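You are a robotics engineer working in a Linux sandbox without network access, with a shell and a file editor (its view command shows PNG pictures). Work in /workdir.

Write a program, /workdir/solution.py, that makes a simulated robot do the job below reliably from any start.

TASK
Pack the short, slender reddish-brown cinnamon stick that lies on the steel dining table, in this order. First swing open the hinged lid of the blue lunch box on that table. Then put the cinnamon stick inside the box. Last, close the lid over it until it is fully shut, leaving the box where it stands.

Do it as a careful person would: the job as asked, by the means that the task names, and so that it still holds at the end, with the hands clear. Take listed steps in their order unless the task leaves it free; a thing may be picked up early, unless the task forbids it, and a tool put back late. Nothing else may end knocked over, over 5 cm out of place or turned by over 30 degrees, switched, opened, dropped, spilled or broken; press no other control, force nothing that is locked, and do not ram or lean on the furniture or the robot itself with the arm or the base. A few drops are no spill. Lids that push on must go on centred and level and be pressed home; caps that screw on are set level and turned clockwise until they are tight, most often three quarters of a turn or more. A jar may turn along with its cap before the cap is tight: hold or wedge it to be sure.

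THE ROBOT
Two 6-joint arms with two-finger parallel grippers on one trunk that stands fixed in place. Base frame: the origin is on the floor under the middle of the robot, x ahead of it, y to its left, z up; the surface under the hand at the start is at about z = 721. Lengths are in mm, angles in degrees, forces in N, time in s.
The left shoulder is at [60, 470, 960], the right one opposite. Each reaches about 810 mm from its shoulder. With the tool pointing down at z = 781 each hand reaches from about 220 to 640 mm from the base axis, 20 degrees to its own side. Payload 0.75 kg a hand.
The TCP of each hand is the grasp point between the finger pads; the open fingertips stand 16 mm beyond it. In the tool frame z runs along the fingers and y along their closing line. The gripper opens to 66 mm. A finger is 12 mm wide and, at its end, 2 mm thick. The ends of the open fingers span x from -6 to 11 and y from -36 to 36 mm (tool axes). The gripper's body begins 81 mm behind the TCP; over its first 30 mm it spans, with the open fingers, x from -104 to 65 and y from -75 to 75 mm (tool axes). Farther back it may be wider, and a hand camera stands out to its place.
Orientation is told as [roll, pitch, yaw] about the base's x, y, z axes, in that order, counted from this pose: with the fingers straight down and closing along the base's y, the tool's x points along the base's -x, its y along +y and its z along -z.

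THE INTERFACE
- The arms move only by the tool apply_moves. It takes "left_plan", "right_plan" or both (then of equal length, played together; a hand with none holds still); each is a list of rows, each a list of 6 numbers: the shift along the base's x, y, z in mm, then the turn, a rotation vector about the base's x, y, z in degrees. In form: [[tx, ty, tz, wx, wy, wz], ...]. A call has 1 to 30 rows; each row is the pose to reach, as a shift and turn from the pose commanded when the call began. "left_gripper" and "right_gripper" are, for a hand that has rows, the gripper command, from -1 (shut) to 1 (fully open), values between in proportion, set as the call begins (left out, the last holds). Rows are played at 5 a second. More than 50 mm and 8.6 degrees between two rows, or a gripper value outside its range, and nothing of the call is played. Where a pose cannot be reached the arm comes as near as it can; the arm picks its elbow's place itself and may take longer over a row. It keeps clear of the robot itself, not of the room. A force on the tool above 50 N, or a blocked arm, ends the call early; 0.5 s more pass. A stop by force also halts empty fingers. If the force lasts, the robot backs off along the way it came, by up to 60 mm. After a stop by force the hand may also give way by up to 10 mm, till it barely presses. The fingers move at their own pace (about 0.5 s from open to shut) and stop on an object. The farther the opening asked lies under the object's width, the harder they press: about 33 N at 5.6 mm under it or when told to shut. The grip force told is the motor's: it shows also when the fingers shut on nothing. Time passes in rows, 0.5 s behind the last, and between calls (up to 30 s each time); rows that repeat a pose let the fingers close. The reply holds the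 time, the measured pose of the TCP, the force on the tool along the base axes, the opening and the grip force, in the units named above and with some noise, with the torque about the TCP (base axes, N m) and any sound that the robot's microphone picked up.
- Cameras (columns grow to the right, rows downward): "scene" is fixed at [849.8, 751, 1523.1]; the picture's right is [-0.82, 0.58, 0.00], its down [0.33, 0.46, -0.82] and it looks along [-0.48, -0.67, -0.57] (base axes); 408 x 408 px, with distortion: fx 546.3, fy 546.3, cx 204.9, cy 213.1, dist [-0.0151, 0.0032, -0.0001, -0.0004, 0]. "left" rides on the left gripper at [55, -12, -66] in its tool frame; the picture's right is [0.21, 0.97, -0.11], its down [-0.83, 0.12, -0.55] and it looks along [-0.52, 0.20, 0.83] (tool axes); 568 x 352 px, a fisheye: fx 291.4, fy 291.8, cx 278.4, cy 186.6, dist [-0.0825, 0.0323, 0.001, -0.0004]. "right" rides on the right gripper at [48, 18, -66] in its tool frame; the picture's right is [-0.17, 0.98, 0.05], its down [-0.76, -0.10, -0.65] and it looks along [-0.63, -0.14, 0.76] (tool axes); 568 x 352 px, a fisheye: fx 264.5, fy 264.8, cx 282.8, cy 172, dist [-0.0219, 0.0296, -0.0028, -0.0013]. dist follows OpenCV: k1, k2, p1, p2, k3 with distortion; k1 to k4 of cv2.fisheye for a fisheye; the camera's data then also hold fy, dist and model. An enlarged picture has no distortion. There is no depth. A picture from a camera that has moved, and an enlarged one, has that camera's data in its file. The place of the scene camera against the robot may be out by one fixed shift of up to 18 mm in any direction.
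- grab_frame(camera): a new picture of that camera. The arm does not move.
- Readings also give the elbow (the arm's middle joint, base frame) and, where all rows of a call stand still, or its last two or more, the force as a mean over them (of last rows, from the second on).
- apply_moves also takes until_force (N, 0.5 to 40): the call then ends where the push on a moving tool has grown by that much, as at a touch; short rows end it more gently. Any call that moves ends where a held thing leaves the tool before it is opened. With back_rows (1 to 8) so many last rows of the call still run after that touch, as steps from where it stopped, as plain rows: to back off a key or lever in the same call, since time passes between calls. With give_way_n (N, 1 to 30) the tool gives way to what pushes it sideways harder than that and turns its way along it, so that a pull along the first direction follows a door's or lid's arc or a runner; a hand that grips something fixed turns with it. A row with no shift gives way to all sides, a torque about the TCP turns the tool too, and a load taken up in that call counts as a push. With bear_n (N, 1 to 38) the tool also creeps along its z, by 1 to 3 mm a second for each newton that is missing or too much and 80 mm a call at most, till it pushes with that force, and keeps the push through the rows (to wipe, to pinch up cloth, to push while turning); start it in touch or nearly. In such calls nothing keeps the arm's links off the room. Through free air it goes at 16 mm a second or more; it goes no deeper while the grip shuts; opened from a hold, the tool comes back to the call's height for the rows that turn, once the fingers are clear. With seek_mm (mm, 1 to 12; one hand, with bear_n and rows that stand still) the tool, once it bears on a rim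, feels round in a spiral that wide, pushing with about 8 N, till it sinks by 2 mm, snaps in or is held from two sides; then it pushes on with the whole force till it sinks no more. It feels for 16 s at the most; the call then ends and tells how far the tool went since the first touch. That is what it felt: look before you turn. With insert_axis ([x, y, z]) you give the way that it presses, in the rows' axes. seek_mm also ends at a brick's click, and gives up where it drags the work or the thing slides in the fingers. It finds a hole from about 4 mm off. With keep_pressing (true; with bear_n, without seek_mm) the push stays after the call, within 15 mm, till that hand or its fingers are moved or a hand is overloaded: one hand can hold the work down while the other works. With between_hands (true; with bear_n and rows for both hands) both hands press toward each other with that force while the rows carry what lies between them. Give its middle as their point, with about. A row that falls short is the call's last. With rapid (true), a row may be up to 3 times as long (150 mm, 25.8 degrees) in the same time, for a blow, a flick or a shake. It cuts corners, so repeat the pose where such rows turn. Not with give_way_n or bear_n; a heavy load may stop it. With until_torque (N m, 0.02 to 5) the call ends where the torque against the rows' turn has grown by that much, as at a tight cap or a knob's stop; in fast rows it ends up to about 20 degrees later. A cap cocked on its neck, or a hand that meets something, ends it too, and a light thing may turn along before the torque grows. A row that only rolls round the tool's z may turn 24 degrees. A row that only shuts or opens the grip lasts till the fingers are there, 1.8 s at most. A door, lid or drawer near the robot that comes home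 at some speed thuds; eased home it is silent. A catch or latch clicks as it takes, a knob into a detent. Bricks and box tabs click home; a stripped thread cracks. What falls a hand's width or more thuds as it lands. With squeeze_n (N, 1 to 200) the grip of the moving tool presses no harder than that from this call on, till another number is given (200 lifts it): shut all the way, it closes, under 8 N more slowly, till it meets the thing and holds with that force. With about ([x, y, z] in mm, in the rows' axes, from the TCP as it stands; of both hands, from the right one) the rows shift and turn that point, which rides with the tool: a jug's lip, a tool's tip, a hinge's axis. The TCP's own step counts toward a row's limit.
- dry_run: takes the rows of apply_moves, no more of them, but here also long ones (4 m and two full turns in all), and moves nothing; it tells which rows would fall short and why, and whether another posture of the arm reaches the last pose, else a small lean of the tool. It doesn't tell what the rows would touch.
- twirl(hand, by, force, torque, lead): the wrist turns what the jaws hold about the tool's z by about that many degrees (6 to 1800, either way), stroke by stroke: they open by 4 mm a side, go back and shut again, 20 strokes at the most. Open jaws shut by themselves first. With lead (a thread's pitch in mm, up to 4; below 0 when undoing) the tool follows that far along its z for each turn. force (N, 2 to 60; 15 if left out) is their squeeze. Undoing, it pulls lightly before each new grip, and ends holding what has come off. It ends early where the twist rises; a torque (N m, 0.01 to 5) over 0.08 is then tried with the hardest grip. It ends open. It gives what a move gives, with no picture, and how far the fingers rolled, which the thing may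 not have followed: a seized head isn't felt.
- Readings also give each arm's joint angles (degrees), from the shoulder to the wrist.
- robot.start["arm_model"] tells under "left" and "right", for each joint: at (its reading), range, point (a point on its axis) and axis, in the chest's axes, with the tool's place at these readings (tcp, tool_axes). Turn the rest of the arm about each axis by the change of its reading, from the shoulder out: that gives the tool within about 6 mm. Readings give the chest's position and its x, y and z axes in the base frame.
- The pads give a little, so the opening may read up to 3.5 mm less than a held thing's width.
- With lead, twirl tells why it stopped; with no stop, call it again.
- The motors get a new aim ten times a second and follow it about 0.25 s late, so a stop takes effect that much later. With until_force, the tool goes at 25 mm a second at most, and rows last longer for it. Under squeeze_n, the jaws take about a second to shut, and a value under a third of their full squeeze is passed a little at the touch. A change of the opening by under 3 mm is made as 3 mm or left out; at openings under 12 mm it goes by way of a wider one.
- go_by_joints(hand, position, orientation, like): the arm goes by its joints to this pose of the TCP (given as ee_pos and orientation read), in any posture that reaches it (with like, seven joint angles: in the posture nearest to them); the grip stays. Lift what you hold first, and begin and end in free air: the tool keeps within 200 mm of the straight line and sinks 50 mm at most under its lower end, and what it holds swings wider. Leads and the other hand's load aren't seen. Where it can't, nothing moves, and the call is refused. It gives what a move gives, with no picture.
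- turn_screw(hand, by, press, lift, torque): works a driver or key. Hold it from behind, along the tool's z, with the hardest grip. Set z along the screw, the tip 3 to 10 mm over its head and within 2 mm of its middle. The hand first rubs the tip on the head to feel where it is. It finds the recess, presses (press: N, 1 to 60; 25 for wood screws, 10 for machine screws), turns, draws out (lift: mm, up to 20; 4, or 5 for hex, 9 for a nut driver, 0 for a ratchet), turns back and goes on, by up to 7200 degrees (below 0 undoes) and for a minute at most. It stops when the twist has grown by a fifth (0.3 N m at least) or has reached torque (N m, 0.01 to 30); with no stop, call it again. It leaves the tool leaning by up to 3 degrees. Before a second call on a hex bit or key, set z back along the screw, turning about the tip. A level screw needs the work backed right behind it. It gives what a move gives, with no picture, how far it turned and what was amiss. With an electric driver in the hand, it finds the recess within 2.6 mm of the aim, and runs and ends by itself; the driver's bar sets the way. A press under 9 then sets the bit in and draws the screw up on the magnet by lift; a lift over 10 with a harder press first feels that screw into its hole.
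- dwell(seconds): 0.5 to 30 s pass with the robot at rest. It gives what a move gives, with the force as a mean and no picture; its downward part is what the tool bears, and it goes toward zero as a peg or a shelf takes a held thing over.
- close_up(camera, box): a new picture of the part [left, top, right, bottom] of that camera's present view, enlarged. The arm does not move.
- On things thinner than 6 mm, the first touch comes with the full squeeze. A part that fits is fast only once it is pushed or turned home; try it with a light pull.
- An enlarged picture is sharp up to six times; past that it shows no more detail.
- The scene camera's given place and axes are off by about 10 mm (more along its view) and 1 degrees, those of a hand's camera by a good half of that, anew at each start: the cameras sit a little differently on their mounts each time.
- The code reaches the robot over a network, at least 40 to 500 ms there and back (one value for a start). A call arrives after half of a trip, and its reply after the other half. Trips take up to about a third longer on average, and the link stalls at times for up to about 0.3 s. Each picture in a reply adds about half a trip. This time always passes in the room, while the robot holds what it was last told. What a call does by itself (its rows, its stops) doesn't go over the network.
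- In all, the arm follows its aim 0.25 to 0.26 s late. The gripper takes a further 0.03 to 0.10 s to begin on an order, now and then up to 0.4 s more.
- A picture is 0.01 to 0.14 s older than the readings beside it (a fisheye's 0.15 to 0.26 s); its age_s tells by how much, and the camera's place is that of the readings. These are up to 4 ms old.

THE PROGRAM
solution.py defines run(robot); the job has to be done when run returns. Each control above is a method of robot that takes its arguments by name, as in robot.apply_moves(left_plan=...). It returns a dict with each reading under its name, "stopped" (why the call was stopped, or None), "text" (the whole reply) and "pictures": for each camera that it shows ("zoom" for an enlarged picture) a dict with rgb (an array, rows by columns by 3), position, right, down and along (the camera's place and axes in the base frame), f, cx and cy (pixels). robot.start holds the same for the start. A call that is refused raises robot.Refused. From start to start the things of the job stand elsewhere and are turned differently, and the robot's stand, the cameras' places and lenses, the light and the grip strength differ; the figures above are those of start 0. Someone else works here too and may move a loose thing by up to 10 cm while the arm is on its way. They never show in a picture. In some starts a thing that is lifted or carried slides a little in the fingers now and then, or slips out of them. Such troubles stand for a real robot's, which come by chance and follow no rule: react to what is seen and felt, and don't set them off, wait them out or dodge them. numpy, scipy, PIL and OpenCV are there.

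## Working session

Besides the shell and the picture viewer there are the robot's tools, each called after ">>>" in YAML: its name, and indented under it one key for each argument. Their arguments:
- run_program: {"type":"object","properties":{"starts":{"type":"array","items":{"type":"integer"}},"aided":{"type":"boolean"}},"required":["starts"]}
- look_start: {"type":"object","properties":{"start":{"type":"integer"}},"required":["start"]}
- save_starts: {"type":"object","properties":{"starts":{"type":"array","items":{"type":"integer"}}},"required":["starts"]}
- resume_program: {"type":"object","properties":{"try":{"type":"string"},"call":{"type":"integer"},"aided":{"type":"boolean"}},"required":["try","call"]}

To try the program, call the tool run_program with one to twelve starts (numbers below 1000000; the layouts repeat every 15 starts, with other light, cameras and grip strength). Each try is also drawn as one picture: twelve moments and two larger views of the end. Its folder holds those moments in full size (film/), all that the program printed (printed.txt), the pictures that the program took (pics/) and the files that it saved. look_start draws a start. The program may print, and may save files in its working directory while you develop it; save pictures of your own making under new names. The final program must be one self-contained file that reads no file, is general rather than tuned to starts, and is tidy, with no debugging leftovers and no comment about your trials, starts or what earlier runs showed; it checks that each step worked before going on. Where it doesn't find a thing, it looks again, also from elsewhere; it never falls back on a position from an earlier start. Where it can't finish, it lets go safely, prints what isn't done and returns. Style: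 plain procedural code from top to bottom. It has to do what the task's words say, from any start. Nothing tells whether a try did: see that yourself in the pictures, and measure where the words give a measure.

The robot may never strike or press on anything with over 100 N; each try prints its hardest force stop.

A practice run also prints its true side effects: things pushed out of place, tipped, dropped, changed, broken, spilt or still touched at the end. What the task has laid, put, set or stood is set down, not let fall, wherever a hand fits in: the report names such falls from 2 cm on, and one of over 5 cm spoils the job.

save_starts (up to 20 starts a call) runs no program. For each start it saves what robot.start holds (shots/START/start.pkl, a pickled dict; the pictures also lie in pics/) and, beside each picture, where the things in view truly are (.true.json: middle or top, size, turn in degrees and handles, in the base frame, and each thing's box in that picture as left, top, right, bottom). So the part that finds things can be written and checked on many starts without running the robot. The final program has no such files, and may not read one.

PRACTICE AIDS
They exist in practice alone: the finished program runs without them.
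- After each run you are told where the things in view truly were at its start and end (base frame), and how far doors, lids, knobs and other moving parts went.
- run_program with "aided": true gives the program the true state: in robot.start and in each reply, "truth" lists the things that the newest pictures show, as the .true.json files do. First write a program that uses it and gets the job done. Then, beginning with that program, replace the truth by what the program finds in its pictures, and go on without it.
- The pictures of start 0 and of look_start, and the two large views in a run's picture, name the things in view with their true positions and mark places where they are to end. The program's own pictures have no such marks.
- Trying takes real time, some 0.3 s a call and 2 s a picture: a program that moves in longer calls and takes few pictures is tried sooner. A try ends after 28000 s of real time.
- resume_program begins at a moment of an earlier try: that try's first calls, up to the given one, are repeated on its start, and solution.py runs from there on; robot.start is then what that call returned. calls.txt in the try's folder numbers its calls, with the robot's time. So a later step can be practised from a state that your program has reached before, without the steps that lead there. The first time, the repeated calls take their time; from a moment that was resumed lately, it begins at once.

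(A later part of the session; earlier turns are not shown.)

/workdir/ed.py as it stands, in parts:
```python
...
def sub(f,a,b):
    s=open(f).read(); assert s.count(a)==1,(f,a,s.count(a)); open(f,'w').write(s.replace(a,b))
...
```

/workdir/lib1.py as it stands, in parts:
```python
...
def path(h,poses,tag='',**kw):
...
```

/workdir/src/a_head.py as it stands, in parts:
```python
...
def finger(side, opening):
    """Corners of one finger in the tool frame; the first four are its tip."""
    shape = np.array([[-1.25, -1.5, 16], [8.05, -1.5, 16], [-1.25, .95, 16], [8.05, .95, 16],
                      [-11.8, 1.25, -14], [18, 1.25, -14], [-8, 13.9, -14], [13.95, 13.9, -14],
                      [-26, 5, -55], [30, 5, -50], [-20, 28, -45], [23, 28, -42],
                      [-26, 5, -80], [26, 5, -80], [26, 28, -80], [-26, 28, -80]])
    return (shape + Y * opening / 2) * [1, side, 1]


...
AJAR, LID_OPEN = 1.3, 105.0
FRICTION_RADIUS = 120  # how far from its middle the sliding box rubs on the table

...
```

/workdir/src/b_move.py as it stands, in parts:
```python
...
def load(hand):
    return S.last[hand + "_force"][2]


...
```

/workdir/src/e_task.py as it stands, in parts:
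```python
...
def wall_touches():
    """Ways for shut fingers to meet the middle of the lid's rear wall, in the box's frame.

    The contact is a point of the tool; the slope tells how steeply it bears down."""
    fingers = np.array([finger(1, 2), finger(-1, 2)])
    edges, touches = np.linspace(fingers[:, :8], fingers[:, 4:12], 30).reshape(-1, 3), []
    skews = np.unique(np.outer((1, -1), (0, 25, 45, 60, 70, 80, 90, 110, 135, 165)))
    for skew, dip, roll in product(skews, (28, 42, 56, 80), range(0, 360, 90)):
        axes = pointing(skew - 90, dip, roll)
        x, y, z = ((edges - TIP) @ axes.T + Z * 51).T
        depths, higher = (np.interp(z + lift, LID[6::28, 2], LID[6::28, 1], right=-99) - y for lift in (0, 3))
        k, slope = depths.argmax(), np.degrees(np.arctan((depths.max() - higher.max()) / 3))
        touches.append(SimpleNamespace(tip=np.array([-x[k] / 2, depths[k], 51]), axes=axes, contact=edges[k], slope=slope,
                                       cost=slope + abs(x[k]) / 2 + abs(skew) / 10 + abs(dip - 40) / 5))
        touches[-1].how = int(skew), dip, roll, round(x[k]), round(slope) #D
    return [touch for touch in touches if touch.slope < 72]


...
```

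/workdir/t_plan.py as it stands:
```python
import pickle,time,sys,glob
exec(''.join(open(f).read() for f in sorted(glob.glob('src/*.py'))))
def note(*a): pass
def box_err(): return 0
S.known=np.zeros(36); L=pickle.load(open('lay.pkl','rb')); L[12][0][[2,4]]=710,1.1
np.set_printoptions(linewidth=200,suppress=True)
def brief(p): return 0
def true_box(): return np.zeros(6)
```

```bash
cd /workdir && cat dev.py build.sh ed.py sh.sh t_pop.py t_pt.py t_sl.py; ls runs | tail -12; ls *.py
```

```text
# ================================================================ development harness
import pickle, traceback, time, sys
np.set_printoptions(suppress=True, linewidth=220)
LOG = []; TRUE = {}
def note(*a):
    with open('log.txt', 'a') as f: print(*[np.round(x, 1) if isinstance(x, np.ndarray) else round(float(x), 2) if isinstance(x, float) else x for x in a], file=f)
def brief(p): return {k: brief(v) if isinstance(v, SimpleNamespace) else np.round(v).tolist() if isinstance(v, (np.ndarray, float)) else v for k, v in vars(p).items() if k not in ('axes', 'path', 'gaps', 'starts', 'contact', 'thrust', 'tip')}
def true_box():
    l, b = TRUE.get('lunch box lid'), TRUE.get('lunch box')
    if not l or not b: return np.zeros(6)
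    return np.r_[b['centre'][:2], TRUE.setdefault('z', b['foot_top_z'][0]), b['yaw'], TRUE.setdefault('s', b['size'][0] / 200), l['now']]
def box_err():
    e = S.known[:6] - true_box(); e[3] = (e[3] + 180) % 360 - 180; e[4] *= 100; return e
def stick_err():
    t = TRUE.get('cinnamon quill')
    return S.stick.mean(0) - (t['centre'] if t else 0)
class Spy:
    def __init__(self, robot): self.r = robot; self.start = robot.start; self.Refused = robot.Refused; self.n = 0; self.see('start', {}, robot.start)
    def see(self, name, kw, r):
        LOG.append((name, kw, r, S.known.copy() if hasattr(S, 'known') else None, {k: pickle.dumps(v) for k, v in vars(S).items() if k not in ('robot', 'last')}))
        for t in r.get('truth', []):
            if 'tilt' in t or 'pivot' in t: TRUE[t['name']] = t
    def __getattr__(self, name):
        def call(**kw):
            r = getattr(self.r, name)(**kw); self.n += 1; self.see(name, kw, r)
            who = [f.name for f in traceback.extract_stack()[:-1] if f.name not in ('play', 'follow', 'run', 'job', '<module>', '<listcomp>')][-2:]
            if 'left_ee_pos' in r:
                keep = S.last; S.last = r; out = []
                for h in SIDE:
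                    if h + '_plan' in kw or kw.get('hand') == h:
                        out += [h[0], np.int32(pose(h)[0].round()), 'e', pose(h)[0] - forward(h, S.aim[h] + joint_error(h))[0], 'q', np.int32(read_joints(h).round()), 'd5', (read_joints(h) - S.aim[h])[5], 'F', np.int32(r[h + '_force']), r[h + '_opening'], r[h + '_finger_force'] if r[h + '_finger_force'] > 1 else '']
                S.last = keep
                extra = [x[:200] for x in r['text'].split('\n') if any(w in x.lower() for w in ('sound', 'heard', 'click', 'short', 'reach', 'thud'))]
                note('#%d' % self.n, '/'.join(who), *out, r['stopped'] or '', 'T', true_box()[[0, 1, 3, 5]], TRUE.get('lunch box', {}).get('tilt', ''), TRUE.get('cinnamon quill', {}).get('centre', '') if 'stick' in str(traceback.extract_stack()) else '', *extra)
            return r
        return call
job = globals().get('experiment') or run
def run(robot):
    t = time.process_time()
    try: job(Spy(robot))
    except Exception: note(traceback.format_exc()); print(traceback.format_exc()[-150:])
    finally: note('cpu', time.process_time() - t); pickle.dump(LOG, open('log.pkl', 'wb'))
#!/bin/bash
# usage: build.sh [experiment.py] | build.sh final
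cd /workdir
if [ "$1" = final ]; then cat src/*.py | grep -v '#D$' > solution.py; else cat src/*.py $1 dev.py > solution.py; fi
python3 lint.py
import re
def sub(f,a,b):
    s=open(f).read(); assert s.count(a)==1,(f,a,s.count(a)); open(f,'w').write(s.replace(a,b))
def fn(f,name,new):
    s=open(f).read(); m=re.search(r'^def %s\(.*?(?=\n\n\n)'%name,s,re.S|re.M); assert m,name; open(f,'w').write(s[:m.start()]+new.strip('\n')+s[m.end():])
A,B,C,D,E=['src/'+n for n in ('a_head.py','b_move.py','c_see.py','d_stick.py','e_task.py')]
#!/bin/bash
# compact log
sed -E 's/ +/ /g; s/\[ /[/g; s/ \]/]/g; s/\.0\b//g; s/\. / /g; s/\.\]/]/g' runs/$1/log.txt | grep -E "${2:-.}" | grep -vE "${3:-zzzz}"
from t_plan import *
import re
for run in sorted(sum((glob.glob(f'runs/{a}_*') for a in sys.argv[1:]),[])):
    cur=None
    for l in open(run+'/log.txt'):
        if l.startswith('PLAN the catch'): cur=eval(l[l.index('{'):]); tr=[]
        m=re.search(r"T \[([^]]*)\]",l)
        if cur and m and 'release_catch' in l: tr.append(np.array(m.group(1).split(),float))
        if cur and l.startswith(('LID','SETBACK')):
            if tr:
                tr=np.array(tr); d=tr[-1]-tr[0]; loc=np.r_[d[:2],0]@rot(Z,tr[0,2])
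                print(run[5:],'cost',cur['cost'],cur['front'][0],cur['end'],cur['dip'],cur['touch']['how'],cur['along'],'moved',loc[:2].round(),(d[2]+180)%360-180,'OK' if tr[-1,3]>1 else 'FAIL',l.strip()[:60] if 'SET' in l else '')
            cur=None
from t_plan import *
import re
for run in sorted(sum((glob.glob(f'runs/{a}_*') for a in sys.argv[1:]),[])):
    tr=[]
    for l in open(run+'/log.txt'):
        m=re.search(r"T \[([^]]*)\] ([-0-9.]+)",l)
        if m and 'release_catch/bear' in l: tr.append((float(m[1].split()[3]),float(m[2])))
        elif tr:
            tr=np.array(tr); k=(tr[:,0]>1).argmax(); print(run[5:],'pop@%d'%k if k else 'FAIL ','tilt',' '.join('%2d'%t for t in tr[:,1]),'lidmax',tr[:,0].max()); tr=[]
from t_log import *
import re
for run in sys.argv[1:]:
    print(run); last=None
    for l in open(f'runs/{run}/log.txt'):
        l=re.sub(r' +',' ',l.strip()).replace('[ ','[').replace('. ',' ').replace(' ]',']').replace('.]',']')
        m=re.search(r"T \[([^]]*)\]",l)
        if m: last=m.group(1)
        if l.startswith('PLAN'): print('  [',last,']',l[:l.index('{')],re.search(r"'cost': [-0-9.]+",l).group(0))
        elif l.startswith(('SETBACK','GOAL','PRESS')): print('  ',l[:120])
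        elif 'zzz' in l: print('     ',re.sub(r'q \[[^]]*\] d5 [-0-9.]+ ','',l)[:130].replace('slide_box/bear_down',''))
    print('  [',last,']')
048_start161
048_start162
048_start163
048_start164
049_start109
049_start154
049_start156
049_start157
049_start159
049_start161
049_start163
049_start164
afit.py
bfit.py
data.py
dev.py
e1.py
e10.py
e11.py
e12.py
e13.py
e14.py
e15.py
e16.py
e17.py
e18.py
e19.py
e2.py
e20.py
e21.py
e22.py
e23.py
e3.py
e4.py
e5.py
e6.py
e7.py
e8.py
e9.py
e_task_rearwall.py
e_task_singlefork.py
ed.py
ffit.py
ffit2.py
kfit.py
kin.py
lay.py
lib0.py
lib1.py
lib2.py
lint.py
mont.py
solution.py
t1.py
t2.py
t_all.py
t_bk.py
t_d.py
t_g.py
t_gr.py
t_h.py
t_j.py
t_lid.py
t_log.py
t_low.py
t_map.py
t_n.py
t_n2.py
t_o.py
t_o2.py
t_ob.py
t_plan.py
t_plan2.py
t_pop.py
t_pt.py
t_r.py
t_rf.py
t_s5.py
t_see.py
t_see2.py
t_sl.py
t_st.py
t_st2.py
t_st3.py
t_st4.py
t_sv.py
t_v.py
t_v2.py
vis.py
x1.py
x2.py
x3.py
x4.py
x5.py
x6.py
```

```bash
cd /workdir && python3 t_pop.py 049; python3 t_pt.py 049; ./sh.sh 049_start154 'release_catch' | head -40 | cut -c1-260
```

```text
049_start109 cost 50.0 l 1 45 (-80, 42, 270, 19, 18) 33 moved [4. 9.] -6.0 OK SETBACK open_lid stopped in row 2 (left hand): the force on 
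049_start154 cost 37.0 l 1 45 (-70, 42, 270, 0, 8) 45 moved [5. 0.] 4.0 FAIL 
049_start154 cost 58.0 l 1 45 (-90, 56, 270, 10, 25) 33 moved [-5. 10.] -11.0 FAIL 
049_start154 cost 34.0 l 1 40 (-70, 42, 270, 0, 8) 33 moved [ 7. -1.] -4.0 FAIL 
049_start154 cost 37.0 l 1 55 (-70, 42, 270, 0, 8) 33 moved [ 8. 14.] -9.0 OK SETBACK open_lid stopped in row 2 (left hand): the force on 
049_start156 cost 51.0 l 1 50 (-80, 42, 90, 18, 16) 45 moved [4. 5.] -3.0 OK 
049_start157 cost 23.0 r 1 45 (60, 42, 90, -1, 8) 33 moved [ 2. -1.] -1.0 OK 
049_start159 cost 15.0 l 1 45 (0, 42, 0, 0, 8) 33 moved [ 0. -4.] 1.0 OK 
049_start161 cost 12.0 r -1 45 (0, 42, 0, 0, 8) -33 moved [1. 2.] 2.0 OK 
049_start163 cost 27.0 r -1 45 (70, 42, 90, 0, 8) -33 moved [9. 1.] 3.0 OK 
049_start164 cost 20.0 l 1 45 (45, 42, 0, 1, 8) 33 moved [-1.  2.] -3.0 OK 
049_start109 pop@8 tilt  1  1  1  1  1  1  2  2  0 lidmax 2.6
049_start154 FAIL  tilt  0  0  0  2  3  6  8 10 13 15 18 20 23 24 lidmax 0.2
049_start154 FAIL  tilt  5  5  5  5  5  5  5  5  5  5  5  5  5  6 lidmax 0.1
049_start154 FAIL  tilt  0  0  0  0  2  4  6  9 12 14 17 19 21  5 lidmax 0.1
049_start154 pop@10 tilt  0  0  1  2  5  7  9 12 14 17  3  3  2 lidmax 10.9
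049_start156 pop@7 tilt  0  2  2  3  5  7  9  5  3  3  4  4  4  0 lidmax 8.8
049_start157 pop@5 tilt  0  0  0  0  0  0  0  0  0  0  0  0  0  0 lidmax 7.1
049_start159 pop@5 tilt  0  0  0  0  0  0  0  0  0  0  0  0  0  0 lidmax 8.1
049_start161 pop@4 tilt  0  0  0  0  0  0  0  0  0  0  0  0  0  0 lidmax 2.7
049_start163 pop@6 tilt  0  0  0  1  3  5  0  0  0  0  0  0  0  4 lidmax 8.7
049_start164 pop@5 tilt  0  0  0  0  0  0  0  0  0  0  0  0  0  0 lidmax 6.9
#63 release_catch/glide r [597 -102 811] e [-0.5 -0.9 -0] q [23 68 36 -131 -68 1] d5 -0.75 F [-26 -12 5] 0 21.7 T [526 -18 -104 -0] 0 
#67 release_catch/glide r [586 -97 777] e [0.6 1 -3.7] q [23 69 41 -128 -64 -2] d5 0.76 F [32 12 -10] 0 21.4 T [524 -18 -105 -0] 0 
#68 release_catch/glide l [423 -24 768] e [0.1 0.1 -1] q [58 48 90 61 -13 -10] d5 0.03 F [-8 8 8] 31.9 T [524 -18 -105 -0] 0 
#70 release_catch/glide l [442 -33 768] e [-3.8 -2.8 -1.8] q [56 50 85 65 -11 -16] d5 2.44 F [-8 6 8] 31.9 T [526 -18 -105 -0] 0 
#71 release_catch/bear l [445 -31 768] e [-0.7 -1.3 -1] q [56 50 84 69 -11 -20] d5 -2.28 F [-14 3 3] 31.9 r [587 -99 788] e [1.4 -1.6 6.9] q [23 68 42 -128 -64 -3] d5 -0.46 F [27 2 -4] 0 21.7 T [528 -19 -106 -0] 0 
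#72 release_catch/bear l [444 -32 767] e [-1.5 -1.1 -3.4] q [58 52 80 101 -17 -59] d5 -0.48 F [-26 20 11] 32.3 1.1 r [586 -99 792] e [0.4 -1.7 10.9] q [23 67 42 -128 -64 -3] d5 -0.43 F [25 -4 0] 0 21.9 T [528 -20 -105 -0] 0 
#73 release_catch/bear l [444 -31 766] e [-0.9 1.3 -4.3] q [58 52 78 107 -19 -66] d5 -0.14 F [-23 18 8] 31.9 r [585 -99 792] e [0.1 -1.5 10.9] q [23 67 42 -128 -64 -3] d5 -0.36 F [23 -2 1] 0 21.3 T [528 -19 -106 0.1] 0 
#74 release_catch/bear l [443 -32 768] e [-1.5 0 -2.7] q [59 52 77 112 -22 -72] d5 0.28 F [-25 21 8] 32.1 1.6 r [585 -99 792] e [0.1 -1.5 10.9] q [23 67 42 -128 -64 -3] d5 -0.36 F [25 -2 0] 0 21.3 T [527 -20 -106 0.1] 2 
#75 release_catch/bear l [442 -35 769] e [-2.3 -1.8 -1.1] q [60 53 75 115 -24 -76] d5 1.48 F [-27 23 9] 32.3 1.5 r [585 -99 792] e [0.2 -1.7 10.9] q [23 67 42 -128 -64 -3] d5 -0.37 F [26 -2 0] 0 21.3 T [527 -21 -105 0.1] 3 
#76 release_catch/bear l [442 -37 772] e [-2.9 -3.9 1.8] q [61 54 73 117 -28 -80] d5 1.83 F [-29 23 9] 32.3 1.5 r [586 -100 791] e [0.4 -2.2 10.8] q [23 67 42 -128 -64 -3] d5 -0.4 F [25 -3 0] 0 22.1 T [526 -22 -105 0.1] 6 
#77 release_catch/bear l [441 -39 775] e [-3.3 -5.2 4.3] q [61 54 71 119 -31 -83] d5 2.27 F [-27 21 10] 32.3 2 r [586 -101 792] e [0.8 -2.8 10.9] q [23 67 42 -128 -64 -3] d5 -0.4 F [24 -4 0] 0 21.5 T [526 -23 -105 0.1] 8 
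#78 release_catch/bear l [441 -41 777] e [-3.5 -7 6.3] q [62 55 69 121 -33 -87] d5 1.85 F [-28 22 11] 32.3 2.1 r [586 -101 792] e [1.2 -3.3 10.9] q [23 67 42 -128 -64 -3] d5 -0.39 F [29 -2 0] 0 21.5 T [526 -24 -105 0.1] 10 
#79 release_catch/bear l [440 -44 779] e [-4.1 -9.4 8.9] q [63 56 66 122 -37 -90] d5 2.17 F [-29 24 11] 32.3 2.1 r [587 -102 792] e [1.7 -3.9 10.9] q [23 67 42 -128 -64 -3] d5 -0.36 F [29 -2 0] 0 21.7 T [525 -26 -105 0.1] 13 
#80 release_catch/bear l [440 -47 781] e [-4.2 -11.1 11] q [63 57 63 123 -40 -93] d5 2.38 F [-31 23 12] 32.3 2.2 r [587 -102 792] e [2.1 -4.4 10.9] q [23 67 42 -128 -64 -3] d5 -0.36 F [29 -1 0] 0 21.9 T [525 -27 -105 0.2] 15 
#81 release_catch/bear l [440 -48 784] e [-4 -11.8 13.5] q [64 58 61 123 -43 -96] d5 2.59 F [-29 23 13] 32.6 2.2 r [588 -103 792] e [3 -5.4 11] q [23 67 42 -128 -64 -3] d5 -0.3 F [29 -3 0] 0 21.3 T [525 -27 -105 0.2] 18 
#82 release_catch/bear l [440 -49 786] e [-3.4 -12.4 15.4] q [64 59 59 124 -45 -98] d5 2.92 F [-29 23 14] 32.6 2.2 r [589 -104 792] e [3.3 -6.5 11] q [23 67 42 -128 -64 -3] d5 -0.43 F [30 -4 0] 0 21.7 T [526 -28 -105 0.2] 20 
#83 release_catch/bear l [440 -51 788] e [-3.1 -13.5 17.7] q [65 61 55 124 -49 -102] d5 2.28 F [-28 24 14] 32.6 2.3 r [589 -105 791] e [4.1 -7.5 10.7] q [22 67 42 -128 -64 -3] d5 -0.32 F [29 -4 0] 0 22.6 T [526 -29 -105 0.2] 23 
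#84 release_catch/bear l [441 -48 788] e [-2.3 -11 18.1] q [65 61 56 124 -49 -102] d5 2.09 F [-9 13 12] 32.6 2.1 r [591 -103 793] e [5.3 -5.6 12.3] q [23 67 42 -128 -64 -3] d5 -0.22 F [-14 -7 1] 0 22.2 T [527 -27 -105 0.2] 24 
#85 release_catch/glide l [427 -27 768] e [5.4 4.6 -1.8] q [66 59 63 121 -49 -99] d5 -0 F [8 -14 -8] 31.9 T [525 -23 -100 -0] 0 
#86 release_catch/glide l [425 -27 801] e [-2.2 0 -7.3] q [66 55 64 124 -51 -103] d5 -0.46 F [8 -17 -10] 31.9 T [525 -23 -100 -0] 0 
#87 release_catch/glide r [601 -118 839] e [2.5 1.6 6.3] q [21 66 36 -131 -71 2] d5 1 F [13 6 -4] 0 21.3 T [525 -23 -100 -0] 0 
#101 release_catch/glide r [607 -79 812] e [0.6 -1.5 -0.1] q [29 67 31 29 62 -150] d5 -0.62 F [-28 -16 3] 0 24.4 T [525 -23 -100 -0] 0 
#103 release_catch/glide r [594 -76 775] e [-1.1 -1.2 -7.6] q [30 67 39 31 56 -153] d5 -0.31 F [33 16 -8] 0 23.7 T [518 -20 -104 -0] 0 
#104 release_catch/glide l [423 -32 769] e [-0.4 1.8 0.8] q [59 49 87 -105 21 159] d5 0.97 F [-8 9 8] 31.9 T [518 -20 -104 -0] 0 
#106 release_catch/glide l [437 -45 767] e [-9.2 -7 -1.4] q [59 52 81 -96 20 149] d5 -2.02 F [-14 12 10] 31.9 T [525 -22 -106 -0] 0 
#107 release_catch/bear l [448 -38 768] e [1.7 -0.4 -0.4] q [58 52 81 -99 20 151] d5 -0.19 F [-15 1 0] 31.5 r [600 -86 788] e [4.9 -11.5 5.1] q [29 65 41 30 55 -154] d5 -1.62 F [27 0 -1] 0 24.8 T [540 -27 -111 -0] 5 
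#108 release_catch/bear l [459 -28 767] e [13.2 11.4 -1.8] q [58 53 76 -73 27 120] d5 0.75 F [-29 26 12] 31 r [604 -96 789] e [9 -20.5 6.3] q [28 64 41 30 56 -154] d5 -0.88 F [12 -14 1] 0 23.6 T [546 -36 -112 -0] 5 
#109 release_catch/bear l [460 -29 768] e [14 10.7 -1.7] q [59 54 73 -69 30 113] d5 0.64 F [-31 26 11] 31 r [604 -97 789] e [9.6 -22.1 6.3] q [28 64 41 30 56 -154] d5 -0.79 F [21 -14 1] 0 24.5 T [546 -37 -112 -0] 5 
#110 release_catch/bear l [460 -30 768] e [14 11.1 -1.8] q [59 55 71 -65 33 108] d5 0.55 F [-31 27 9] 31 r [604 -97 789] e [9.7 -22.1 6.3] q [28 64 41 30 56 -154] d5 -0.78 F [19 -12 1] 0 23.8 T [547 -37 -112 -0] 5 
#111 release_catch/bear l [460 -30 768] e [13.9 11 -1.7] q [60 56 69 -62 36 102] d5 -0.12 F [-32 30 9] 31 r [604 -97 789] e [9.7 -22.2 6.3] q [28 64 41 30 56 -154] d5 -0.71 F [19 -12 0] 0 24.2 T [547 -37 -112 -0] 5 
#112 release_catch/bear l [460 -31 767] e [13.9 10.8 -2.4] q [60 57 67 -59 39 97] d5 -0.5 F [-31 30 10] 30.8 r [604 -97 789] e [9.8 -22.3 6.3] q [28 64 41 30 56 -153] d5 -0.66 F [19 -12 1] 0 23.7 T [547 -37 -112 -0] 5 
#113 release_catch/bear l [460 -31 767] e [14.3 11.4 -2.5] q [60 58 65 -58 41 94] d5 0.03 F [-29 27 7] 31.2 r [604 -97 789] e [9.1 -22 6.3] q [28 64 41 30 56 -153] d5 -0.58 F [19 -11 1] 0 24.2 T [546 -36 -112 0.1] 5 
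#114 release_catch/bear l [460 -32 768] e [14.2 11 -1.8] q [61 59 62 -56 45 90] d5 -0.18 F [-33 31 10] 30.8 r [604 -97 789] e [9.2 -22 6.3] q [28 64 41 30 57 -153] d5 -0.57 F [21 -12 1] 0 24.1 T [546 -36 -112 0.1] 5 
#115 release_catch/bear l [460 -32 769] e [14.2 11.1 -0.8] q [62 60 60 -56 47 88] d5 0.68 F [-31 29 7] 31 r [604 -97 789] e [9.2 -22.1 6.3] q [28 64 41 30 56 -153] d5 -0.59 F [20 -11 1] 0 24.3 T [546 -36 -112 0.1] 5 
#116 release_catch/bear l [460 -34 769] e [14.7 10.4 -0.2] q [62 62 56 -54 51 84] d5 0.71 F [-33 32 12] 31.2 r [604 -98 788] e [9.8 -23 6] q [28 64 41 30 56 -153] d5 -0.53 F [19 -12 0] 0 24.4 T [547 -37 -112 0.1] 5 
#117 release_catch/bear l [460 -34 770] e [14.9 10.4 0.9] q [62 63 53 -54 54 82] d5 1.17 F [-31 31 12] 31.2 r [604 -98 788] e [9.9 -23 6] q [28 64 41 30 56 -153] d5 -0.51 F [19 -12 1] 0 24.3 T [547 -37 -112 0.1] 5 
#118 release_catch/bear l [460 -35 771] e [15.3 10.3 1.4] q [63 65 50 -53 58 79] d5 1.1 F [-32 34 11] 31.5 r [605 -99 788] e [10.2 -23.5 6] q [28 64 41 30 56 -153] d5 -0.48 F [22 -13 1] 0 24.1 T [548 -38 -113 0.1] 5 
#119 release_catch/bear l [460 -36 772] e [15.2 10 2.6] q [63 66 46 -53 61 75] d5 0.97 F [-32 33 11] 31.7 r [605 -98 789] e [10.5 -23.4 6.1] q [28 64 41 30 56 -153] d5 -0.41 F [21 -13 1] 0 24.3 T [548 -38 -113 0] 5 
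#120 release_catch/bear l [453 -40 771] e [8.2 6 1.9] q [64 67 46 -53 61 76] d5 1.35 F [-4 3 5] 31.7 r [604 -89 793] e [9.2 -13.8 10.5] q [28 64 41 30 56 -153] d5 -0.55 F [-10 -10 0] 0 24.3 T [547 -30 -112 -0] 6 
#121 release_catch/glide l [432 -31 760] e [9.5 9.9 -8.9] q [66 64 54 -56 60 80] d5 1.06 F [11 -23 -11] 31.9 T [536 -20 -111 -0] 0 
```

```bash
cd /workdir && cat t_plan.py t_n2.py t_log.py t_h.py
```

```text
import pickle,time,sys,glob
exec(''.join(open(f).read() for f in sorted(glob.glob('src/*.py'))))
def note(*a): pass
def box_err(): return 0
S.known=np.zeros(36); L=pickle.load(open('lay.pkl','rb')); L[12][0][[2,4]]=710,1.1
np.set_printoptions(linewidth=200,suppress=True)
def brief(p): return 0
def true_box(): return np.zeros(6)
from t_plan import *
S.dice=np.random.default_rng(0)
def go(box,goal):
    p=choose_push(box,goal)
    q=min(push_plans(box,p),key=lambda q:q.cost); print('   goal',(goal-S.home)[:2].round(),'wall',p.wall,'along',round(p.along),'->',(p.place-S.home)[[0,1,3]].round(),q.hand,q.touch.how,round(q.cost))
    return p.place
for k in map(int,sys.argv[1:]):
    box0,stick=L[k]; box=np.r_[box0[:5],0.]; S.stick=np.array(stick); S.home=box; P=list(catch_plans(box)); t=time.time()
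    R=swingable(box); print(k,'raise at home',len(R),R and round(min(p.cost for p in R)))
    while not P: box=go(box,roomier_place(box)); P=list(catch_plans(box))
    p=min(P,key=lambda p:p.cost); print('   catch',len(P),round(p.cost),p.touch.how,p.along,'t',round(time.time()-t),flush=True)
    for _ in range(4):
        if astray(box,S.home)>15: box=go(box,S.home)
from t_plan import *
def load(run):
    L=pickle.load(open(f'runs/{run}/log.pkl','rb'))
    return [(n,kw,r,SimpleNamespace(**{k:pickle.loads(v) for k,v in st.items()})) for n,kw,r,_,st in L]
if __name__=='__main__':
  for run,ks in (('038_start11',(41,42,43)),('038_start0',(35,36))):
    L=load(run)
    for k in ks:
        n,kw,r,st=L[k]; S.last=r
        for h in SIDE: print(k,h,(st.sent[h]-read_joints(h)).round(1),np.linalg.norm(forward(h,st.sent[h])[0]-read_pose(h)[0]).round(),np.linalg.norm(turn_between(forward(h,st.sent[h])[1],read_pose(h)[1])).round(1))
    print(r['stopped'])
def views(run):
    Lg=load(run); lid=0; T={}
    for k,(n,kw,r,st) in enumerate(Lg):
        if 'left_ee_pos' in r: last=r
        for t in r.get('truth',[]):
            if 'tilt' in t or 'pivot' in t: T[t['name']]=t
        if n in ('grab_frame','close_up'):
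            for a,b in vars(st).items(): setattr(S,a,b)
            S.last=last
            yield k,make_view(kw['camera'],list(r['pictures'].values())[0]),T
def overlay(v):
    I=v['rgb'].copy(); parts=parts_in_view(v,S.known[BOX])
    for k in range(5):
        _,px,nr=outline(v,parts,k,5)
        if not len(px): continue
        o,sc=blue_edge(v,px,nr,3)
        for u,a,s in zip(px,o,sc): cv2.circle(I,tuple(np.int32(u.round())),1,(0,255,0) if abs(a)<1.5 and s>.8 else (255,0,0),-1)
    return I
def sheet(ims,name,cols=3,scale=1):
    H=max(i.shape[0] for i in ims); W=max(i.shape[1] for i in ims); rows=-(-len(ims)//cols); M=np.zeros((rows*H,cols*W,3),np.uint8)
    for k,i in enumerate(ims): M[k//cols*H:k//cols*H+i.shape[0],k%cols*W:k%cols*W+i.shape[1]]=i
    cv2.imwrite('pics/'+name,cv2.resize(M,None,fx=scale,fy=scale,interpolation=cv2.INTER_AREA)[...,::-1])
from t_plan import *
S.dice=np.random.default_rng(0); rng=np.random.default_rng(1)
for k in map(int,sys.argv[1:]):
    box,stick=L[k]; box=np.r_[box[:5],105.]; out=[]; t=time.time()
    for j in range(8):
        while 1:
            m=np.mean(stick,0)+(j>0)*rot(Z,rng.uniform(0,360))@X*rng.uniform(40,100)
            if m[0]>235 and box_gap(m[None],box)[0]>40: break
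        S.stick=m+(np.array(stick)-np.mean(stick,0))@rot(Z,(j>0)*rng.uniform(-30,30))
        P=packing_plans(box,S.stick,FLOOR_SPOTS); r=''
        if not P:
            P=packing_plans(box,S.stick,handover_spots(box)); r='H'
            if P:
                p=min(P,key=lambda p:p.cost); m2=from_box(p.lay[0],box); m2[2]=m[2]; S.stick=m2+np.outer([-28,28],rot(Z,box[3]+p.lay[1])@X); r+=str(m2[:2].round()); P=packing_plans(box,S.stick,FLOOR_SPOTS)
        out.append(r+(str(round(min(p.cost for p in P))) if P else 'FAIL%s'%m[:2].round()))
    print(k,*out,'t',round(time.time()-t),flush=True)
```

```bash
cd /workdir && cat t_j.py; python3 - <<'E'
import pickle
s=pickle.load(open('shots/0/start.pkl','rb'))
for j in s['arm_model']['right']['joints'] if 'joints' in s['arm_model']['right'] else s['arm_model']['right'].items(): print(j)
E
python3 t_j.py 049_start154 right 67 71 72 73; python3 t_j.py 049_start163 left $(grep 'release_catch' runs/049_start163/log.txt | sed -n '2p;5,7p' | cut -d' ' -f1 | tr -d '#'); ./sh.sh 049_start163 'release_catch' | head -12 | cut -c1-260; ./sh.sh 049_start156 'release_catch' | head -12 | cut -c1-260
```

```text
from t_log import *
Lg=load(sys.argv[1]); h=sys.argv[2]
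for k in map(int,sys.argv[3:]):
    n,kw,r,st=Lg[k]; S.last=r; S.known=st.known; q=read_joints(h)
    J=np.array([strain(h,q,f)*STIFFNESS for f in np.eye(3)]).T
    print(k,'q',q.round(1),'q-aim',(q-st.aim[h]).round(1),'lead',st.lead[h].round(1),'strain',(st.sent[h]-st.aim[h]-st.lead[h]).round(1),'tau',((st.sent[h]-q)*STIFFNESS).round(1))
('at', [52.04, 17.64, 0.0, 77.67, -0.01, 85.49, 51.9])
('range', [[-175.0, 175.0], [-104.0, 70.0], [0.0, 0.0], [2.0, 178.0], [-175.0, 175.0], [-105.0, 126.0], [-175.0, 175.0]])
('point', [[60.0, -470.0, -48.0], [60.0, -470.0, 0.0], [60.0, -470.0, 0.0], [150.8, -353.6, 267.8], [273.3, -196.6, 249.3], [334.6, -118.1, 240.1], [333.7, -119.2, 135.3]])
('axis', [[0.0, 0.0, 1.0], [-0.7884, 0.6151, 0.0], [0.0, 0.0, 0.0], [-0.7884, 0.6151, 0.0], [0.6125, 0.785, -0.0926], [-0.7884, 0.6151, -0.0001], [-0.0086, -0.0112, -0.9999]])
('slides', [False, False, False, False, False, False, False])
('tcp', [332.9, -120.3, 40.3])
('tool_axes', [[-1.0, -0.0016, 0.0078], [-0.0017, 0.9999, -0.0111], [-0.0078, -0.0112, -0.9999]])
67 q [  23.4   69.1   40.6 -128.2  -63.6   -2.1] q-aim [ 0.1  0.7 -0.7  0.   0.1  0.8] lead [ 0.2 -1.   0.4  0.3  0.2 -0.1] strain [-0.  0.  0. -0.  0. -0.] tau [ 0.3 -6.9  4.7  0.4  0.2 -0.3]
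71 q [  23.    67.6   41.8 -127.8  -63.9   -3.3] q-aim [-0.3 -0.8  0.5  0.4 -0.3 -0.5] lead [ 0.  -1.   0.4  0.3  0.  -0.1] strain [ 2.1  0.8  0.7 -0.  -1.3 -0.1] tau [ 6.2  2.4  2.5 -0.2 -1.6  0.1]
72 q [  23.    67.    42.2 -127.8  -64.3   -3.3] q-aim [-0.3 -1.3  0.9  0.5 -0.6 -0.4] lead [ 0.  -1.   0.4  0.3  0.  -0.1] strain [ 3.3  1.3  1.1 -0.  -2.1 -0.1] tau [ 9.5  6.6  2.6 -0.3 -2.2  0.1]
73 q [  23.1   67.1   42.1 -127.9  -64.3   -3.2] q-aim [-0.3 -1.3  0.8  0.3 -0.7 -0.4] lead [ 0.  -1.   0.4  0.3  0.  -0.1] strain [ 3.3  1.3  1.1 -0.  -2.1 -0.1] tau [ 9.3  6.6  2.9 -0.1 -2.1  0.1]
49 q [  38.1   66.6   45.9   54.8   41.9 -168.1] q-aim [-0.1 -0.1  1.   0.4 -0.3 -0.3] lead [ 0.2 -1.   0.4  0.3 -0.2 -0.1] strain [-0.  0.  0. -0.  0.  0.] tau [ 0.7 -3.5 -2.4 -0.1  0.1  0.1]
53 q [  37.5   66.6   45.7   54.3   42.1 -168.5] q-aim [-0.6 -0.1  0.8 -0.1 -0.1 -0.6] lead [0.2 0.  0.  0.  0.  0. ] strain [ 2.6  0.7  0.6  0.2  1.3 -0.1] tau [ 8.9  3.2 -0.9  0.5  2.2  0.2]
54 q [  37.2   66.4   45.5   54.4   42.9 -168.3] q-aim [-0.9 -0.3  0.6 -0.   0.6 -0.4] lead [0.2 0.  0.  0.  0.  0. ] strain [ 3.6  1.   0.8  0.3  1.8 -0.1] tau [12.3  5.4  0.7  0.5  1.8  0.1]
55 q [  37.2   66.4   45.5   54.4   42.9 -168.3] q-aim [-0.9 -0.3  0.6 -0.   0.6 -0.4] lead [0.2 0.  0.  0.  0.  0. ] strain [ 3.6  1.   0.8  0.3  1.8 -0.1] tau [12.3  5.4  0.7  0.5  1.8  0.1]
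#45 release_catch/glide l [539 -32 809] e [0.8 0.9 0.2] q [37 65 42 51 46 -164] d5 0.21 F [-9 9 6] 0 25.4 T [482 -113 -65 -0] 0 
#49 release_catch/glide l [526 -35 774] e [-1.5 2.5 -4.6] q [38 67 46 55 42 -168] d5 -0.29 F [-1 0 -7] 0 25.8 T [479 -114 -63 -0] 0 
#50 release_catch/glide r [385 -125 767] e [-2.1 -0.3 -1] q [44 34 126 -11 -31 43] d5 -0.07 F [-7 -5 7] 32 T [479 -114 -63 -0] 0 
#52 release_catch/glide r [405 -115 765] e [-3.2 -0.2 -2.9] q [43 36 121 -13 -28 45] d5 -0.12 F [-13 -10 7] 32 T [483 -112 -64 -0] 0 
#53 release_catch/bear l [531 -30 774] e [3.7 7.3 -4.3] q [37 67 46 54 42 -168] d5 -0.63 F [28 -4 -6] 0 25.5 r [407 -114 766] e [-0.8 1.5 -1.9] q [43 36 121 -14 -27 46] d5 0.3 F [-20 -11 3] 32.1 T [486 -111 -64 -0] 0 
#54 release_catch/bear l [532 -29 778] e [4.9 8.9 -0.5] q [37 66 45 54 43 -168] d5 -0.41 F [13 12 2] 0 25.7 r [408 -112 764] e [0.6 1.9 -4.4] q [47 35 119 7 -21 22] d5 -0.01 F [-19 -13 -12] 32.1 T [488 -110 -65 -0] 0 
#55 release_catch/bear l [532 -29 778] e [4.9 8.9 -0.5] q [37 66 45 54 43 -168] d5 -0.41 F [25 2 0] 0 26 r [409 -114 763] e [2.2 -0.5 -5.3] q [47 35 119 15 -20 13] d5 0.2 F [-18 -12 -12] 32 T [488 -110 -64 0.1] 0 
#56 release_catch/bear l [532 -29 778] e [4.9 8.9 -0.5] q [37 66 45 54 43 -168] d5 -0.41 F [26 3 -1] 0 25.8 r [408 -112 764] e [1.4 0.4 -4.7] q [49 35 118 23 -19 5] d5 1.37 F [-20 -13 -12] 32.6 2.1 T [488 -110 -65 0.1] 1 
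#57 release_catch/bear l [534 -27 778] e [6.5 10.2 -0.3] q [37 66 45 54 43 -168] d5 -0.37 F [25 2 -1] 0 25.5 r [409 -110 766] e [2.3 2.4 -2.7] q [50 35 117 32 -19 -4] d5 2.5 F [-22 -13 -6] 32.6 2.9 T [489 -109 -65 0.1] 3 
#58 release_catch/bear l [535 -26 778] e [7.8 11.6 -0.3] q [37 66 45 54 43 -168] d5 -0.4 F [23 7 0] 0 25.9 r [409 -108 769] e [3 4.2 -0.4] q [51 35 116 41 -19 -15] d5 1.9 F [-21 -13 3] 32.8 2.2 T [490 -107 -64 0.2] 5 
#59 release_catch/bear l [535 -26 778] e [7.2 11.7 -0.3] q [37 66 45 54 43 -168] d5 -0.28 F [21 6 -1] 0 26.1 r [413 -111 771] e [6.9 0.6 1.5] q [51 35 116 50 -20 -25] d5 1.06 F [-18 -16 7] 32 T [494 -111 -61 4.5] 0 
#60 release_catch/bear l [535 -26 778] e [7.2 11.7 -0.3] q [37 66 45 54 43 -168] d5 -0.15 F [22 7 0] 0 25.3 r [413 -110 772] e [7.1 0.6 2.3] q [52 35 115 58 -21 -35] d5 0.53 F [-22 -19 10] 32.6 2.2 T [494 -111 -61 5.3] 0 
#45 release_catch/glide r [486 58 810] e [-1.1 -2.4 2] q [40 67 36 50 57 8] d5 -0.54 F [-25 -21 5] 0 16.6 T [401 109 -90 -0] 0 
#48 release_catch/glide r [474 59 767] e [-1.5 -1.3 -11.5] q [41 70 39 53 54 4] d5 0.9 F [25 20 -9] 0 16.2 T [400 109 -91 -0] 0 
#49 release_catch/glide l [303 83 767] e [-1.6 2.5 -1.1] q [70 33 123 62 -33 11] d5 0.73 F [-4 10 9] 32 T [400 109 -91 -0] 0 
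#51 release_catch/glide l [323 79 767] e [-3.9 -0.5 -1.3] q [67 34 121 61 -30 10] d5 0.4 F [-9 11 6] 32.2 T [401 109 -91 -0] 0 
#52 release_catch/bear l [327 79 768] e [-0.1 -1.2 -0.5] q [67 34 120 61 -31 9] d5 -0.32 F [-18 12 9] 32.4 1.5 r [477 54 767] e [2 -6.8 -11.4] q [41 69 41 52 53 3] d5 -0.31 F [34 17 -12] 0 17 T [405 105 -92 0] 0 
#53 release_catch/bear l [325 75 769] e [-1.8 -3.3 0] q [69 34 115 86 -31 -21] d5 -0.21 F [-21 14 6] 32.4 1.4 r [477 52 767] e [1.3 -8.1 -11.5] q [41 69 42 52 53 3] d5 -0.43 F [32 11 -10] 0 16.8 T [403 102 -91 0] 2 
#54 release_catch/bear l [326 76 769] e [-1.1 -1.9 -0.2] q [69 34 113 91 -32 -27] d5 1.4 F [-22 16 7] 32.9 2.4 r [477 52 767] e [1.4 -8.2 -11.4] q [41 69 42 52 53 3] d5 -0.43 F [33 12 -9] 0 16.3 T [403 102 -91 0.1] 2 
#55 release_catch/bear l [326 74 770] e [-0.8 -2.8 0.9] q [70 35 112 98 -33 -34] d5 1.61 F [-23 16 8] 33.1 2 r [477 52 768] e [1.7 -8.3 -10.3] q [40 69 42 53 53 3] d5 -0.5 F [32 11 -8] 0 16.5 T [403 103 -91 0.1] 3 
#56 release_catch/bear l [327 73 771] e [-0.6 -3.4 1.9] q [70 35 109 103 -36 -41] d5 2.06 F [-24 16 9] 33.4 2.6 r [477 52 770] e [2 -7.8 -7.8] q [40 68 42 52 53 3] d5 -0.4 F [29 7 -6] 0 16.4 T [404 103 -90 0.1] 5 
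#57 release_catch/bear l [327 73 772] e [-0.4 -3.1 2.3] q [70 36 107 108 -38 -47] d5 1.77 F [-24 17 8] 33.4 3.3 r [478 52 772] e [2.5 -7.9 -5.6] q [40 68 42 53 53 3] d5 -0.31 F [24 4 -5] 0 16.4 T [404 104 -90 0.1] 7 
#58 release_catch/bear l [327 72 773] e [-0.5 -3.4 3.8] q [71 36 106 112 -40 -51] d5 2.83 F [-24 18 10] 33.4 3 r [478 53 774] e [2.6 -7.6 -3.9] q [40 68 42 53 53 3] d5 -0.23 F [23 2 -3] 0 16.9 T [404 104 -90 0.2] 9 
#59 release_catch/bear l [327 72 774] e [0 -2.2 4.6] q [71 37 104 115 -43 -57] d5 1.72 F [-19 18 6] 32.9 r [478 52 774] e [2.7 -7.9 -3.9] q [40 68 42 53 53 3] d5 -0.29 F [21 2 -5] 0 16.1 T [405 105 -91 6] 5 
```

```bash
cd /workdir && cp -r src /tmp/src_bak3 && cat > /tmp/wt.py <<'E'
import sys; sys.path.insert(0,'/workdir')
from t_plan import *
T=sorted(wall_touches(),key=lambda t:t.cost)
print(len(T)); print([(t.how,round(t.cost)) for t in T if t.how[0]<=0 and t.cost<75])
E
python3 /tmp/wt.py; python3 - <<'E'
from ed import *
sub(A,"[-26, 5, -80], [26, 5, -80], [26, 28, -80], [-26, 28, -80]]","[-26, 5, -80], [26, 5, -80], [-26, 28, -80], [26, 28, -80]]")
sub(E,"np.linspace(fingers[:, :8], fingers[:, 4:12], 30)","np.linspace(fingers[:, :-4], fingers[:, 4:], 30)")
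sub(E,"for lift in (0, 3))","for lift in (0, 8))")
sub(E,"higher.max()) / 3))","higher.max()) / 8))")
sub(A,"FRICTION_RADIUS = 120","FRICTION_RADIUS = 85")
E
python3 /tmp/wt.py
```

```text
298
[((0, 42, 0, 0, 8), 8), ((0, 42, 180, 1, 8), 8), ((0, 28, 0, 0, 8), 10), ((0, 28, 180, 1, 8), 10), ((0, 42, 90, -5, 8), 11), ((0, 42, 270, 5, 8), 11), ((-25, 42, 0, 0, 8), 11), ((-25, 42, 180, 0, 8), 11), ((0, 56, 0, 0, 8), 11), ((0, 56, 180, 1, 8), 11), ((0, 28, 90, -5, 8), 13), ((0, 28, 270, -5, 8), 13), ((-25, 42, 90, 4, 8), 13), ((-25, 42, 270, 4, 8), 13), ((-45, 42, 0, -1, 8), 13), ((-45, 42, 180, -1, 8), 13), ((-25, 28, 0, 1, 8), 13), ((-25, 28, 180, 1, 8), 13), ((0, 56, 90, -5, 8), 13), ((0, 56, 270, 5, 8), 13), ((-25, 56, 0, 0, 8), 14), ((-25, 56, 180, 0, 8), 14), ((-45, 42, 90, 2, 8), 14), ((-45, 42, 270, 2, 8), 14), ((-25, 28, 90, 4, 8), 15), ((-25, 28, 270, 4, 8), 15), ((-45, 28, 0, 0, 8), 15), ((-45, 28, 180, 0, 8), 15), ((-60, 42, 90, 1, 8), 15), ((-60, 42, 270, 1, 8), 15), ((-60, 42, 0, -2, 8), 15), ((-60, 42, 180, -2, 8), 15), ((-25, 56, 90, 4, 8), 15), ((-25, 56, 270, 4, 8), 15), ((-70, 42, 90, 0, 8), 15), ((-70, 42, 270, 0, 8), 15), ((-45, 28, 90, 3, 8), 16), ((-45, 28, 270, 3, 8), 16), ((-45, 56, 0, -1, 8), 16), ((-45, 56, 180, -1, 8), 16), ((-45, 56, 90, 2, 8), 17), ((-45, 56, 270, 2, 8), 17), ((0, 80, 180, -1, 8), 17), ((-60, 28, 0, -1, 8), 17), ((-60, 28, 180, -1, 8), 17), ((-60, 28, 90, 2, 8), 17), ((-60, 28, 270, 2, 8), 17), ((-60, 56, 90, 1, 8), 17), ((-60, 56, 270, 1, 8), 17), ((-70, 28, 90, 1, 8), 18), ((-70, 28, 270, 1, 8), 18), ((0, 80, 0, 1, 10), 18), ((-70, 56, 90, 0, 8), 18), ((-60, 56, 0, 3, 11), 22), ((-60, 56, 180, 4, 11), 23), ((-25, 80, 180, 4, 10), 23), ((-70, 42, 180, 6, 13), 23), ((0, 80, 90, -7, 12), 23), ((0, 80, 270, 7, 12), 23), ((-25, 80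, 0, 4, 12), 24), ((-70, 42, 0, 6, 14), 24), ((-70, 56, 270, 10, 10), 26), ((-25, 80, 90, 4, 14), 27), ((-25, 80, 270, 5, 15), 28), ((-45, 80, 90, 1, 15), 28), ((-165, 28, 90, -2, 8), 28), ((-70, 56, 0, 3, 16), 28), ((-60, 80, 90, -1, 14), 28), ((-70, 56, 180, 3, 17), 29), ((-70, 80, 90, -2, 13), 29), ((-45, 80, 180, 2, 16), 29), ((-45, 80, 270, 2, 16), 29), ((-60, 80, 270, -1, 15), 29), ((-165, 28, 270, -5, 8), 29), ((-45, 80, 0, 2, 16), 30), ((-70, 80, 270, -2, 14), 30), ((-165, 28, 0, 13, 8), 33), ((-80, 56, 90, 12, 16), 33), ((-60, 80, 180, -1, 19), 33), ((-80, 42, 90, 18, 16), 33), ((-165, 28, 180, 14, 8), 34), ((-60, 80, 0, -1, 19), 34), ((-80, 80, 90, 3, 17), 34), ((-80, 56, 270, 12, 18), 35), ((-135, 28, 0, 22, 8), 35), ((-80, 80, 270, 3, 18), 35), ((-80, 42, 270, 19, 18), 36), ((-135, 28, 180, 25, 8), 36), ((-70, 80, 180, -2, 21), 37), ((-70, 80, 0, -2, 21), 37), ((-90, 80, 90, 3, 19), 37), ((-90, 80, 270, 3, 20), 39), ((-80, 80, 180, -3, 21), 39), ((-80, 80, 0, -4, 21), 39), ((-135, 28, 270, 31, 8), 39), ((-135, 28, 90, 32, 8), 40), ((-90, 56, 90, 10, 24), 41), ((-80, 28, 90, 32, 15), 42), ((-90, 56, 270, 10, 25), 43), ((-80, 56, 0, 21, 23), 44), ((-110, 28, 0, 47, 8), 45), ((-110, 80, 90, 7, 22), 45), ((-80, 56, 180, 23, 24), 46), ((-90, 80, 0, 10, 24), 46), ((-110, 80, 270, 7, 24), 46), ((-90, 80, 180, 10, 24), 46), ((-110, 28, 180, 51, 8), 47), ((-110, 28, 90, 54, 8), 48), ((-110, 28, 270, 55, 8), 49), ((-90, 28, 0, 60, 8), 49), ((-80, 28, 0, 65, 8), 50), ((-70, 28, 0, 67, 8), 51), ((-110, 80, 0, 6, 29), 51), ((-90, 28, 90, 65, 8), 52), ((-90, 28, 180, 65, 8), 52), ((-110, 80, 180, 7, 29), 52), ((-135, 80, 0, 1, 30), 53), ((-70, 28, 180, 71, 8), 53), ((-80, 28, 180, 69, 8), 53), ((-90, 56, 0, 20, 31), 53), ((-90, 28, 270, 67, 8), 53), ((-80, 28, 270, 71, 8),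 53), ((-135, 80, 180, 1, 31), 54), ((-165, 80, 0, 2, 28), 54), ((-135, 80, 90, 2, 31), 54), ((-165, 80, 180, 2, 29), 54), ((-90, 56, 180, 21, 32), 55), ((-135, 80, 270, 2, 32), 55), ((-80, 42, 0, 34, 32), 58), ((-80, 42, 180, 37, 33), 60), ((-165, 80, 90, -5, 35), 62), ((-165, 80, 270, -5, 35), 62), ((-110, 56, 0, 15, 42), 64), ((-110, 56, 90, 20, 40), 64), ((-110, 56, 180, 16, 43), 65), ((-110, 56, 270, 19, 42), 66), ((-135, 56, 0, 7, 49), 69), ((-135, 56, 180, 7, 50), 71), ((-165, 56, 0, 5, 51), 74)]
298
[((0, 42, 0, 0, 8), 8), ((0, 42, 180, 1, 8), 8), ((0, 28, 0, 0, 8), 10), ((0, 28, 180, 1, 8), 10), ((0, 42, 90, -5, 8), 11), ((0, 42, 270, 5, 8), 11), ((-25, 42, 0, 0, 8), 11), ((-25, 42, 180, 0, 8), 11), ((0, 56, 0, 0, 8), 11), ((0, 56, 180, 1, 8), 11), ((0, 28, 90, -5, 8), 13), ((0, 28, 270, -5, 8), 13), ((-25, 42, 90, 4, 8), 13), ((-25, 42, 270, 4, 8), 13), ((-45, 42, 0, -1, 8), 13), ((-45, 42, 180, -1, 8), 13), ((-25, 28, 0, 1, 8), 13), ((-25, 28, 180, 1, 8), 13), ((0, 56, 90, -5, 8), 13), ((0, 56, 270, 5, 8), 13), ((-25, 56, 0, 0, 8), 14), ((-25, 56, 180, 0, 8), 14), ((-45, 42, 90, 2, 8), 14), ((-45, 42, 270, 2, 8), 14), ((-25, 28, 90, 4, 8), 15), ((-25, 28, 270, 4, 8), 15), ((-45, 28, 180, 0, 8), 15), ((-45, 28, 0, 0, 8), 15), ((-60, 42, 90, 1, 8), 15), ((-60, 42, 270, 1, 8), 15), ((-60, 42, 0, -2, 8), 15), ((-60, 42, 180, -2, 8), 15), ((-25, 56, 90, 4, 8), 15), ((-25, 56, 270, 4, 8), 15), ((-70, 42, 90, 0, 8), 15), ((-70, 42, 270, 0, 8), 15), ((-45, 28, 90, 3, 8), 16), ((-45, 28, 270, 3, 8), 16), ((-45, 56, 0, -1, 8), 16), ((-45, 56, 180, -1, 8), 16), ((-45, 56, 90, 2, 8), 17), ((-45, 56, 270, 2, 8), 17), ((0, 80, 180, -1, 8), 17), ((-60, 28, 0, -1, 8), 17), ((-60, 28, 180, -1, 8), 17), ((-60, 28, 90, 2, 8), 17), ((-60, 28, 270, 2, 8), 17), ((-60, 56, 90, 1, 8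), 17), ((-60, 56, 270, 1, 8), 17), ((0, 80, 0, 1, 9), 18), ((-70, 28, 90, 1, 8), 18), ((-70, 28, 270, 1, 8), 18), ((-70, 56, 90, 0, 8), 18), ((-60, 56, 0, 3, 11), 22), ((-60, 56, 180, 4, 11), 22), ((-25, 80, 180, 4, 11), 23), ((-70, 42, 180, 6, 13), 24), ((-70, 42, 0, 6, 13), 24), ((-70, 56, 270, 10, 9), 24), ((-25, 80, 0, 4, 12), 25), ((0, 80, 90, -7, 13), 25), ((0, 80, 270, 7, 13), 25), ((-70, 56, 0, 3, 16), 28), ((-70, 56, 180, 3, 17), 28), ((-25, 80, 90, 4, 16), 29), ((-25, 80, 270, 5, 17), 30), ((-45, 80, 90, 1, 16), 30), ((-60, 80, 90, -1, 15), 30), ((-70, 80, 90, -2, 14), 30), ((-45, 80, 180, 2, 17), 30), ((-45, 80, 270, 2, 17), 31), ((-60, 80, 270, -1, 17), 31), ((-45, 80, 0, 2, 18), 31), ((-70, 80, 270, -2, 15), 31), ((-80, 56, 90, 12, 16), 33), ((-80, 56, 270, 12, 17), 34), ((-80, 42, 90, 18, 17), 34), ((-60, 80, 180, -1, 20), 35), ((-80, 80, 90, 3, 17), 35), ((-60, 80, 0, -1, 21), 35), ((-80, 80, 270, 3, 18), 36), ((-80, 42, 270, 19, 19), 37), ((-80, 28, 90, 32, 11), 37), ((-90, 80, 90, 3, 19), 37), ((-70, 80, 180, -2, 22), 38), ((-70, 80, 0, -2, 22), 38), ((-90, 80, 270, 3, 20), 38), ((-90, 56, 90, 10, 23), 40), ((-80, 80, 180, -3, 23), 40), ((-80, 80, 0, -4, 23), 41), ((-90, 56, 270, 10, 23), 41), ((-80, 56, 0, 21, 23), 45), ((-110, 80, 90, 7, 22), 45), ((-80, 56, 180, 23, 23), 45), ((-90, 80, 0, 10, 24), 46), ((-110, 80, 270, 7, 24), 46), ((-90, 80, 180, 10, 24), 46), ((-110, 80, 0, 6, 29), 51), ((-110, 80, 180, 7, 29), 52), ((-165, 80, 0, 2, 27), 52), ((-135, 80, 0, 1, 30), 53), ((-90, 56, 0, 20, 31), 53), ((-165, 80, 180, 2, 28), 53), ((-80, 28, 270, 71, 8), 53), ((-135, 80, 90, 2, 31), 54), ((-135, 80, 180, 1, 31), 54), ((-90, 56, 180, 21, 32), 54), ((-135, 80, 270, 2, 32), 54), ((-80, 42, 0, 34, 29), 55), ((-80, 42, 180, 37, 30), 57), ((-70, 28, 180, 71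, 15), 59), ((-165, 80, 90, -5, 34), 61), ((-165, 80, 270, -5, 34), 61), ((-110, 56, 0, 15, 42), 64), ((-90, 28, 90, 87, 10), 64), ((-110, 56, 90, 20, 40), 64), ((-110, 56, 180, 16, 43), 65), ((-110, 56, 270, 19, 42), 66), ((-70, 28, 0, 67, 23), 66), ((-90, 28, 180, 65, 23), 67), ((-80, 28, 180, 69, 23), 68), ((-135, 56, 0, 7, 49), 69), ((-135, 56, 180, 7, 50), 70), ((-90, 42, 0, 39, 43), 72), ((-165, 56, 0, 5, 52), 74), ((-90, 28, 270, 87, 20), 75)]
```

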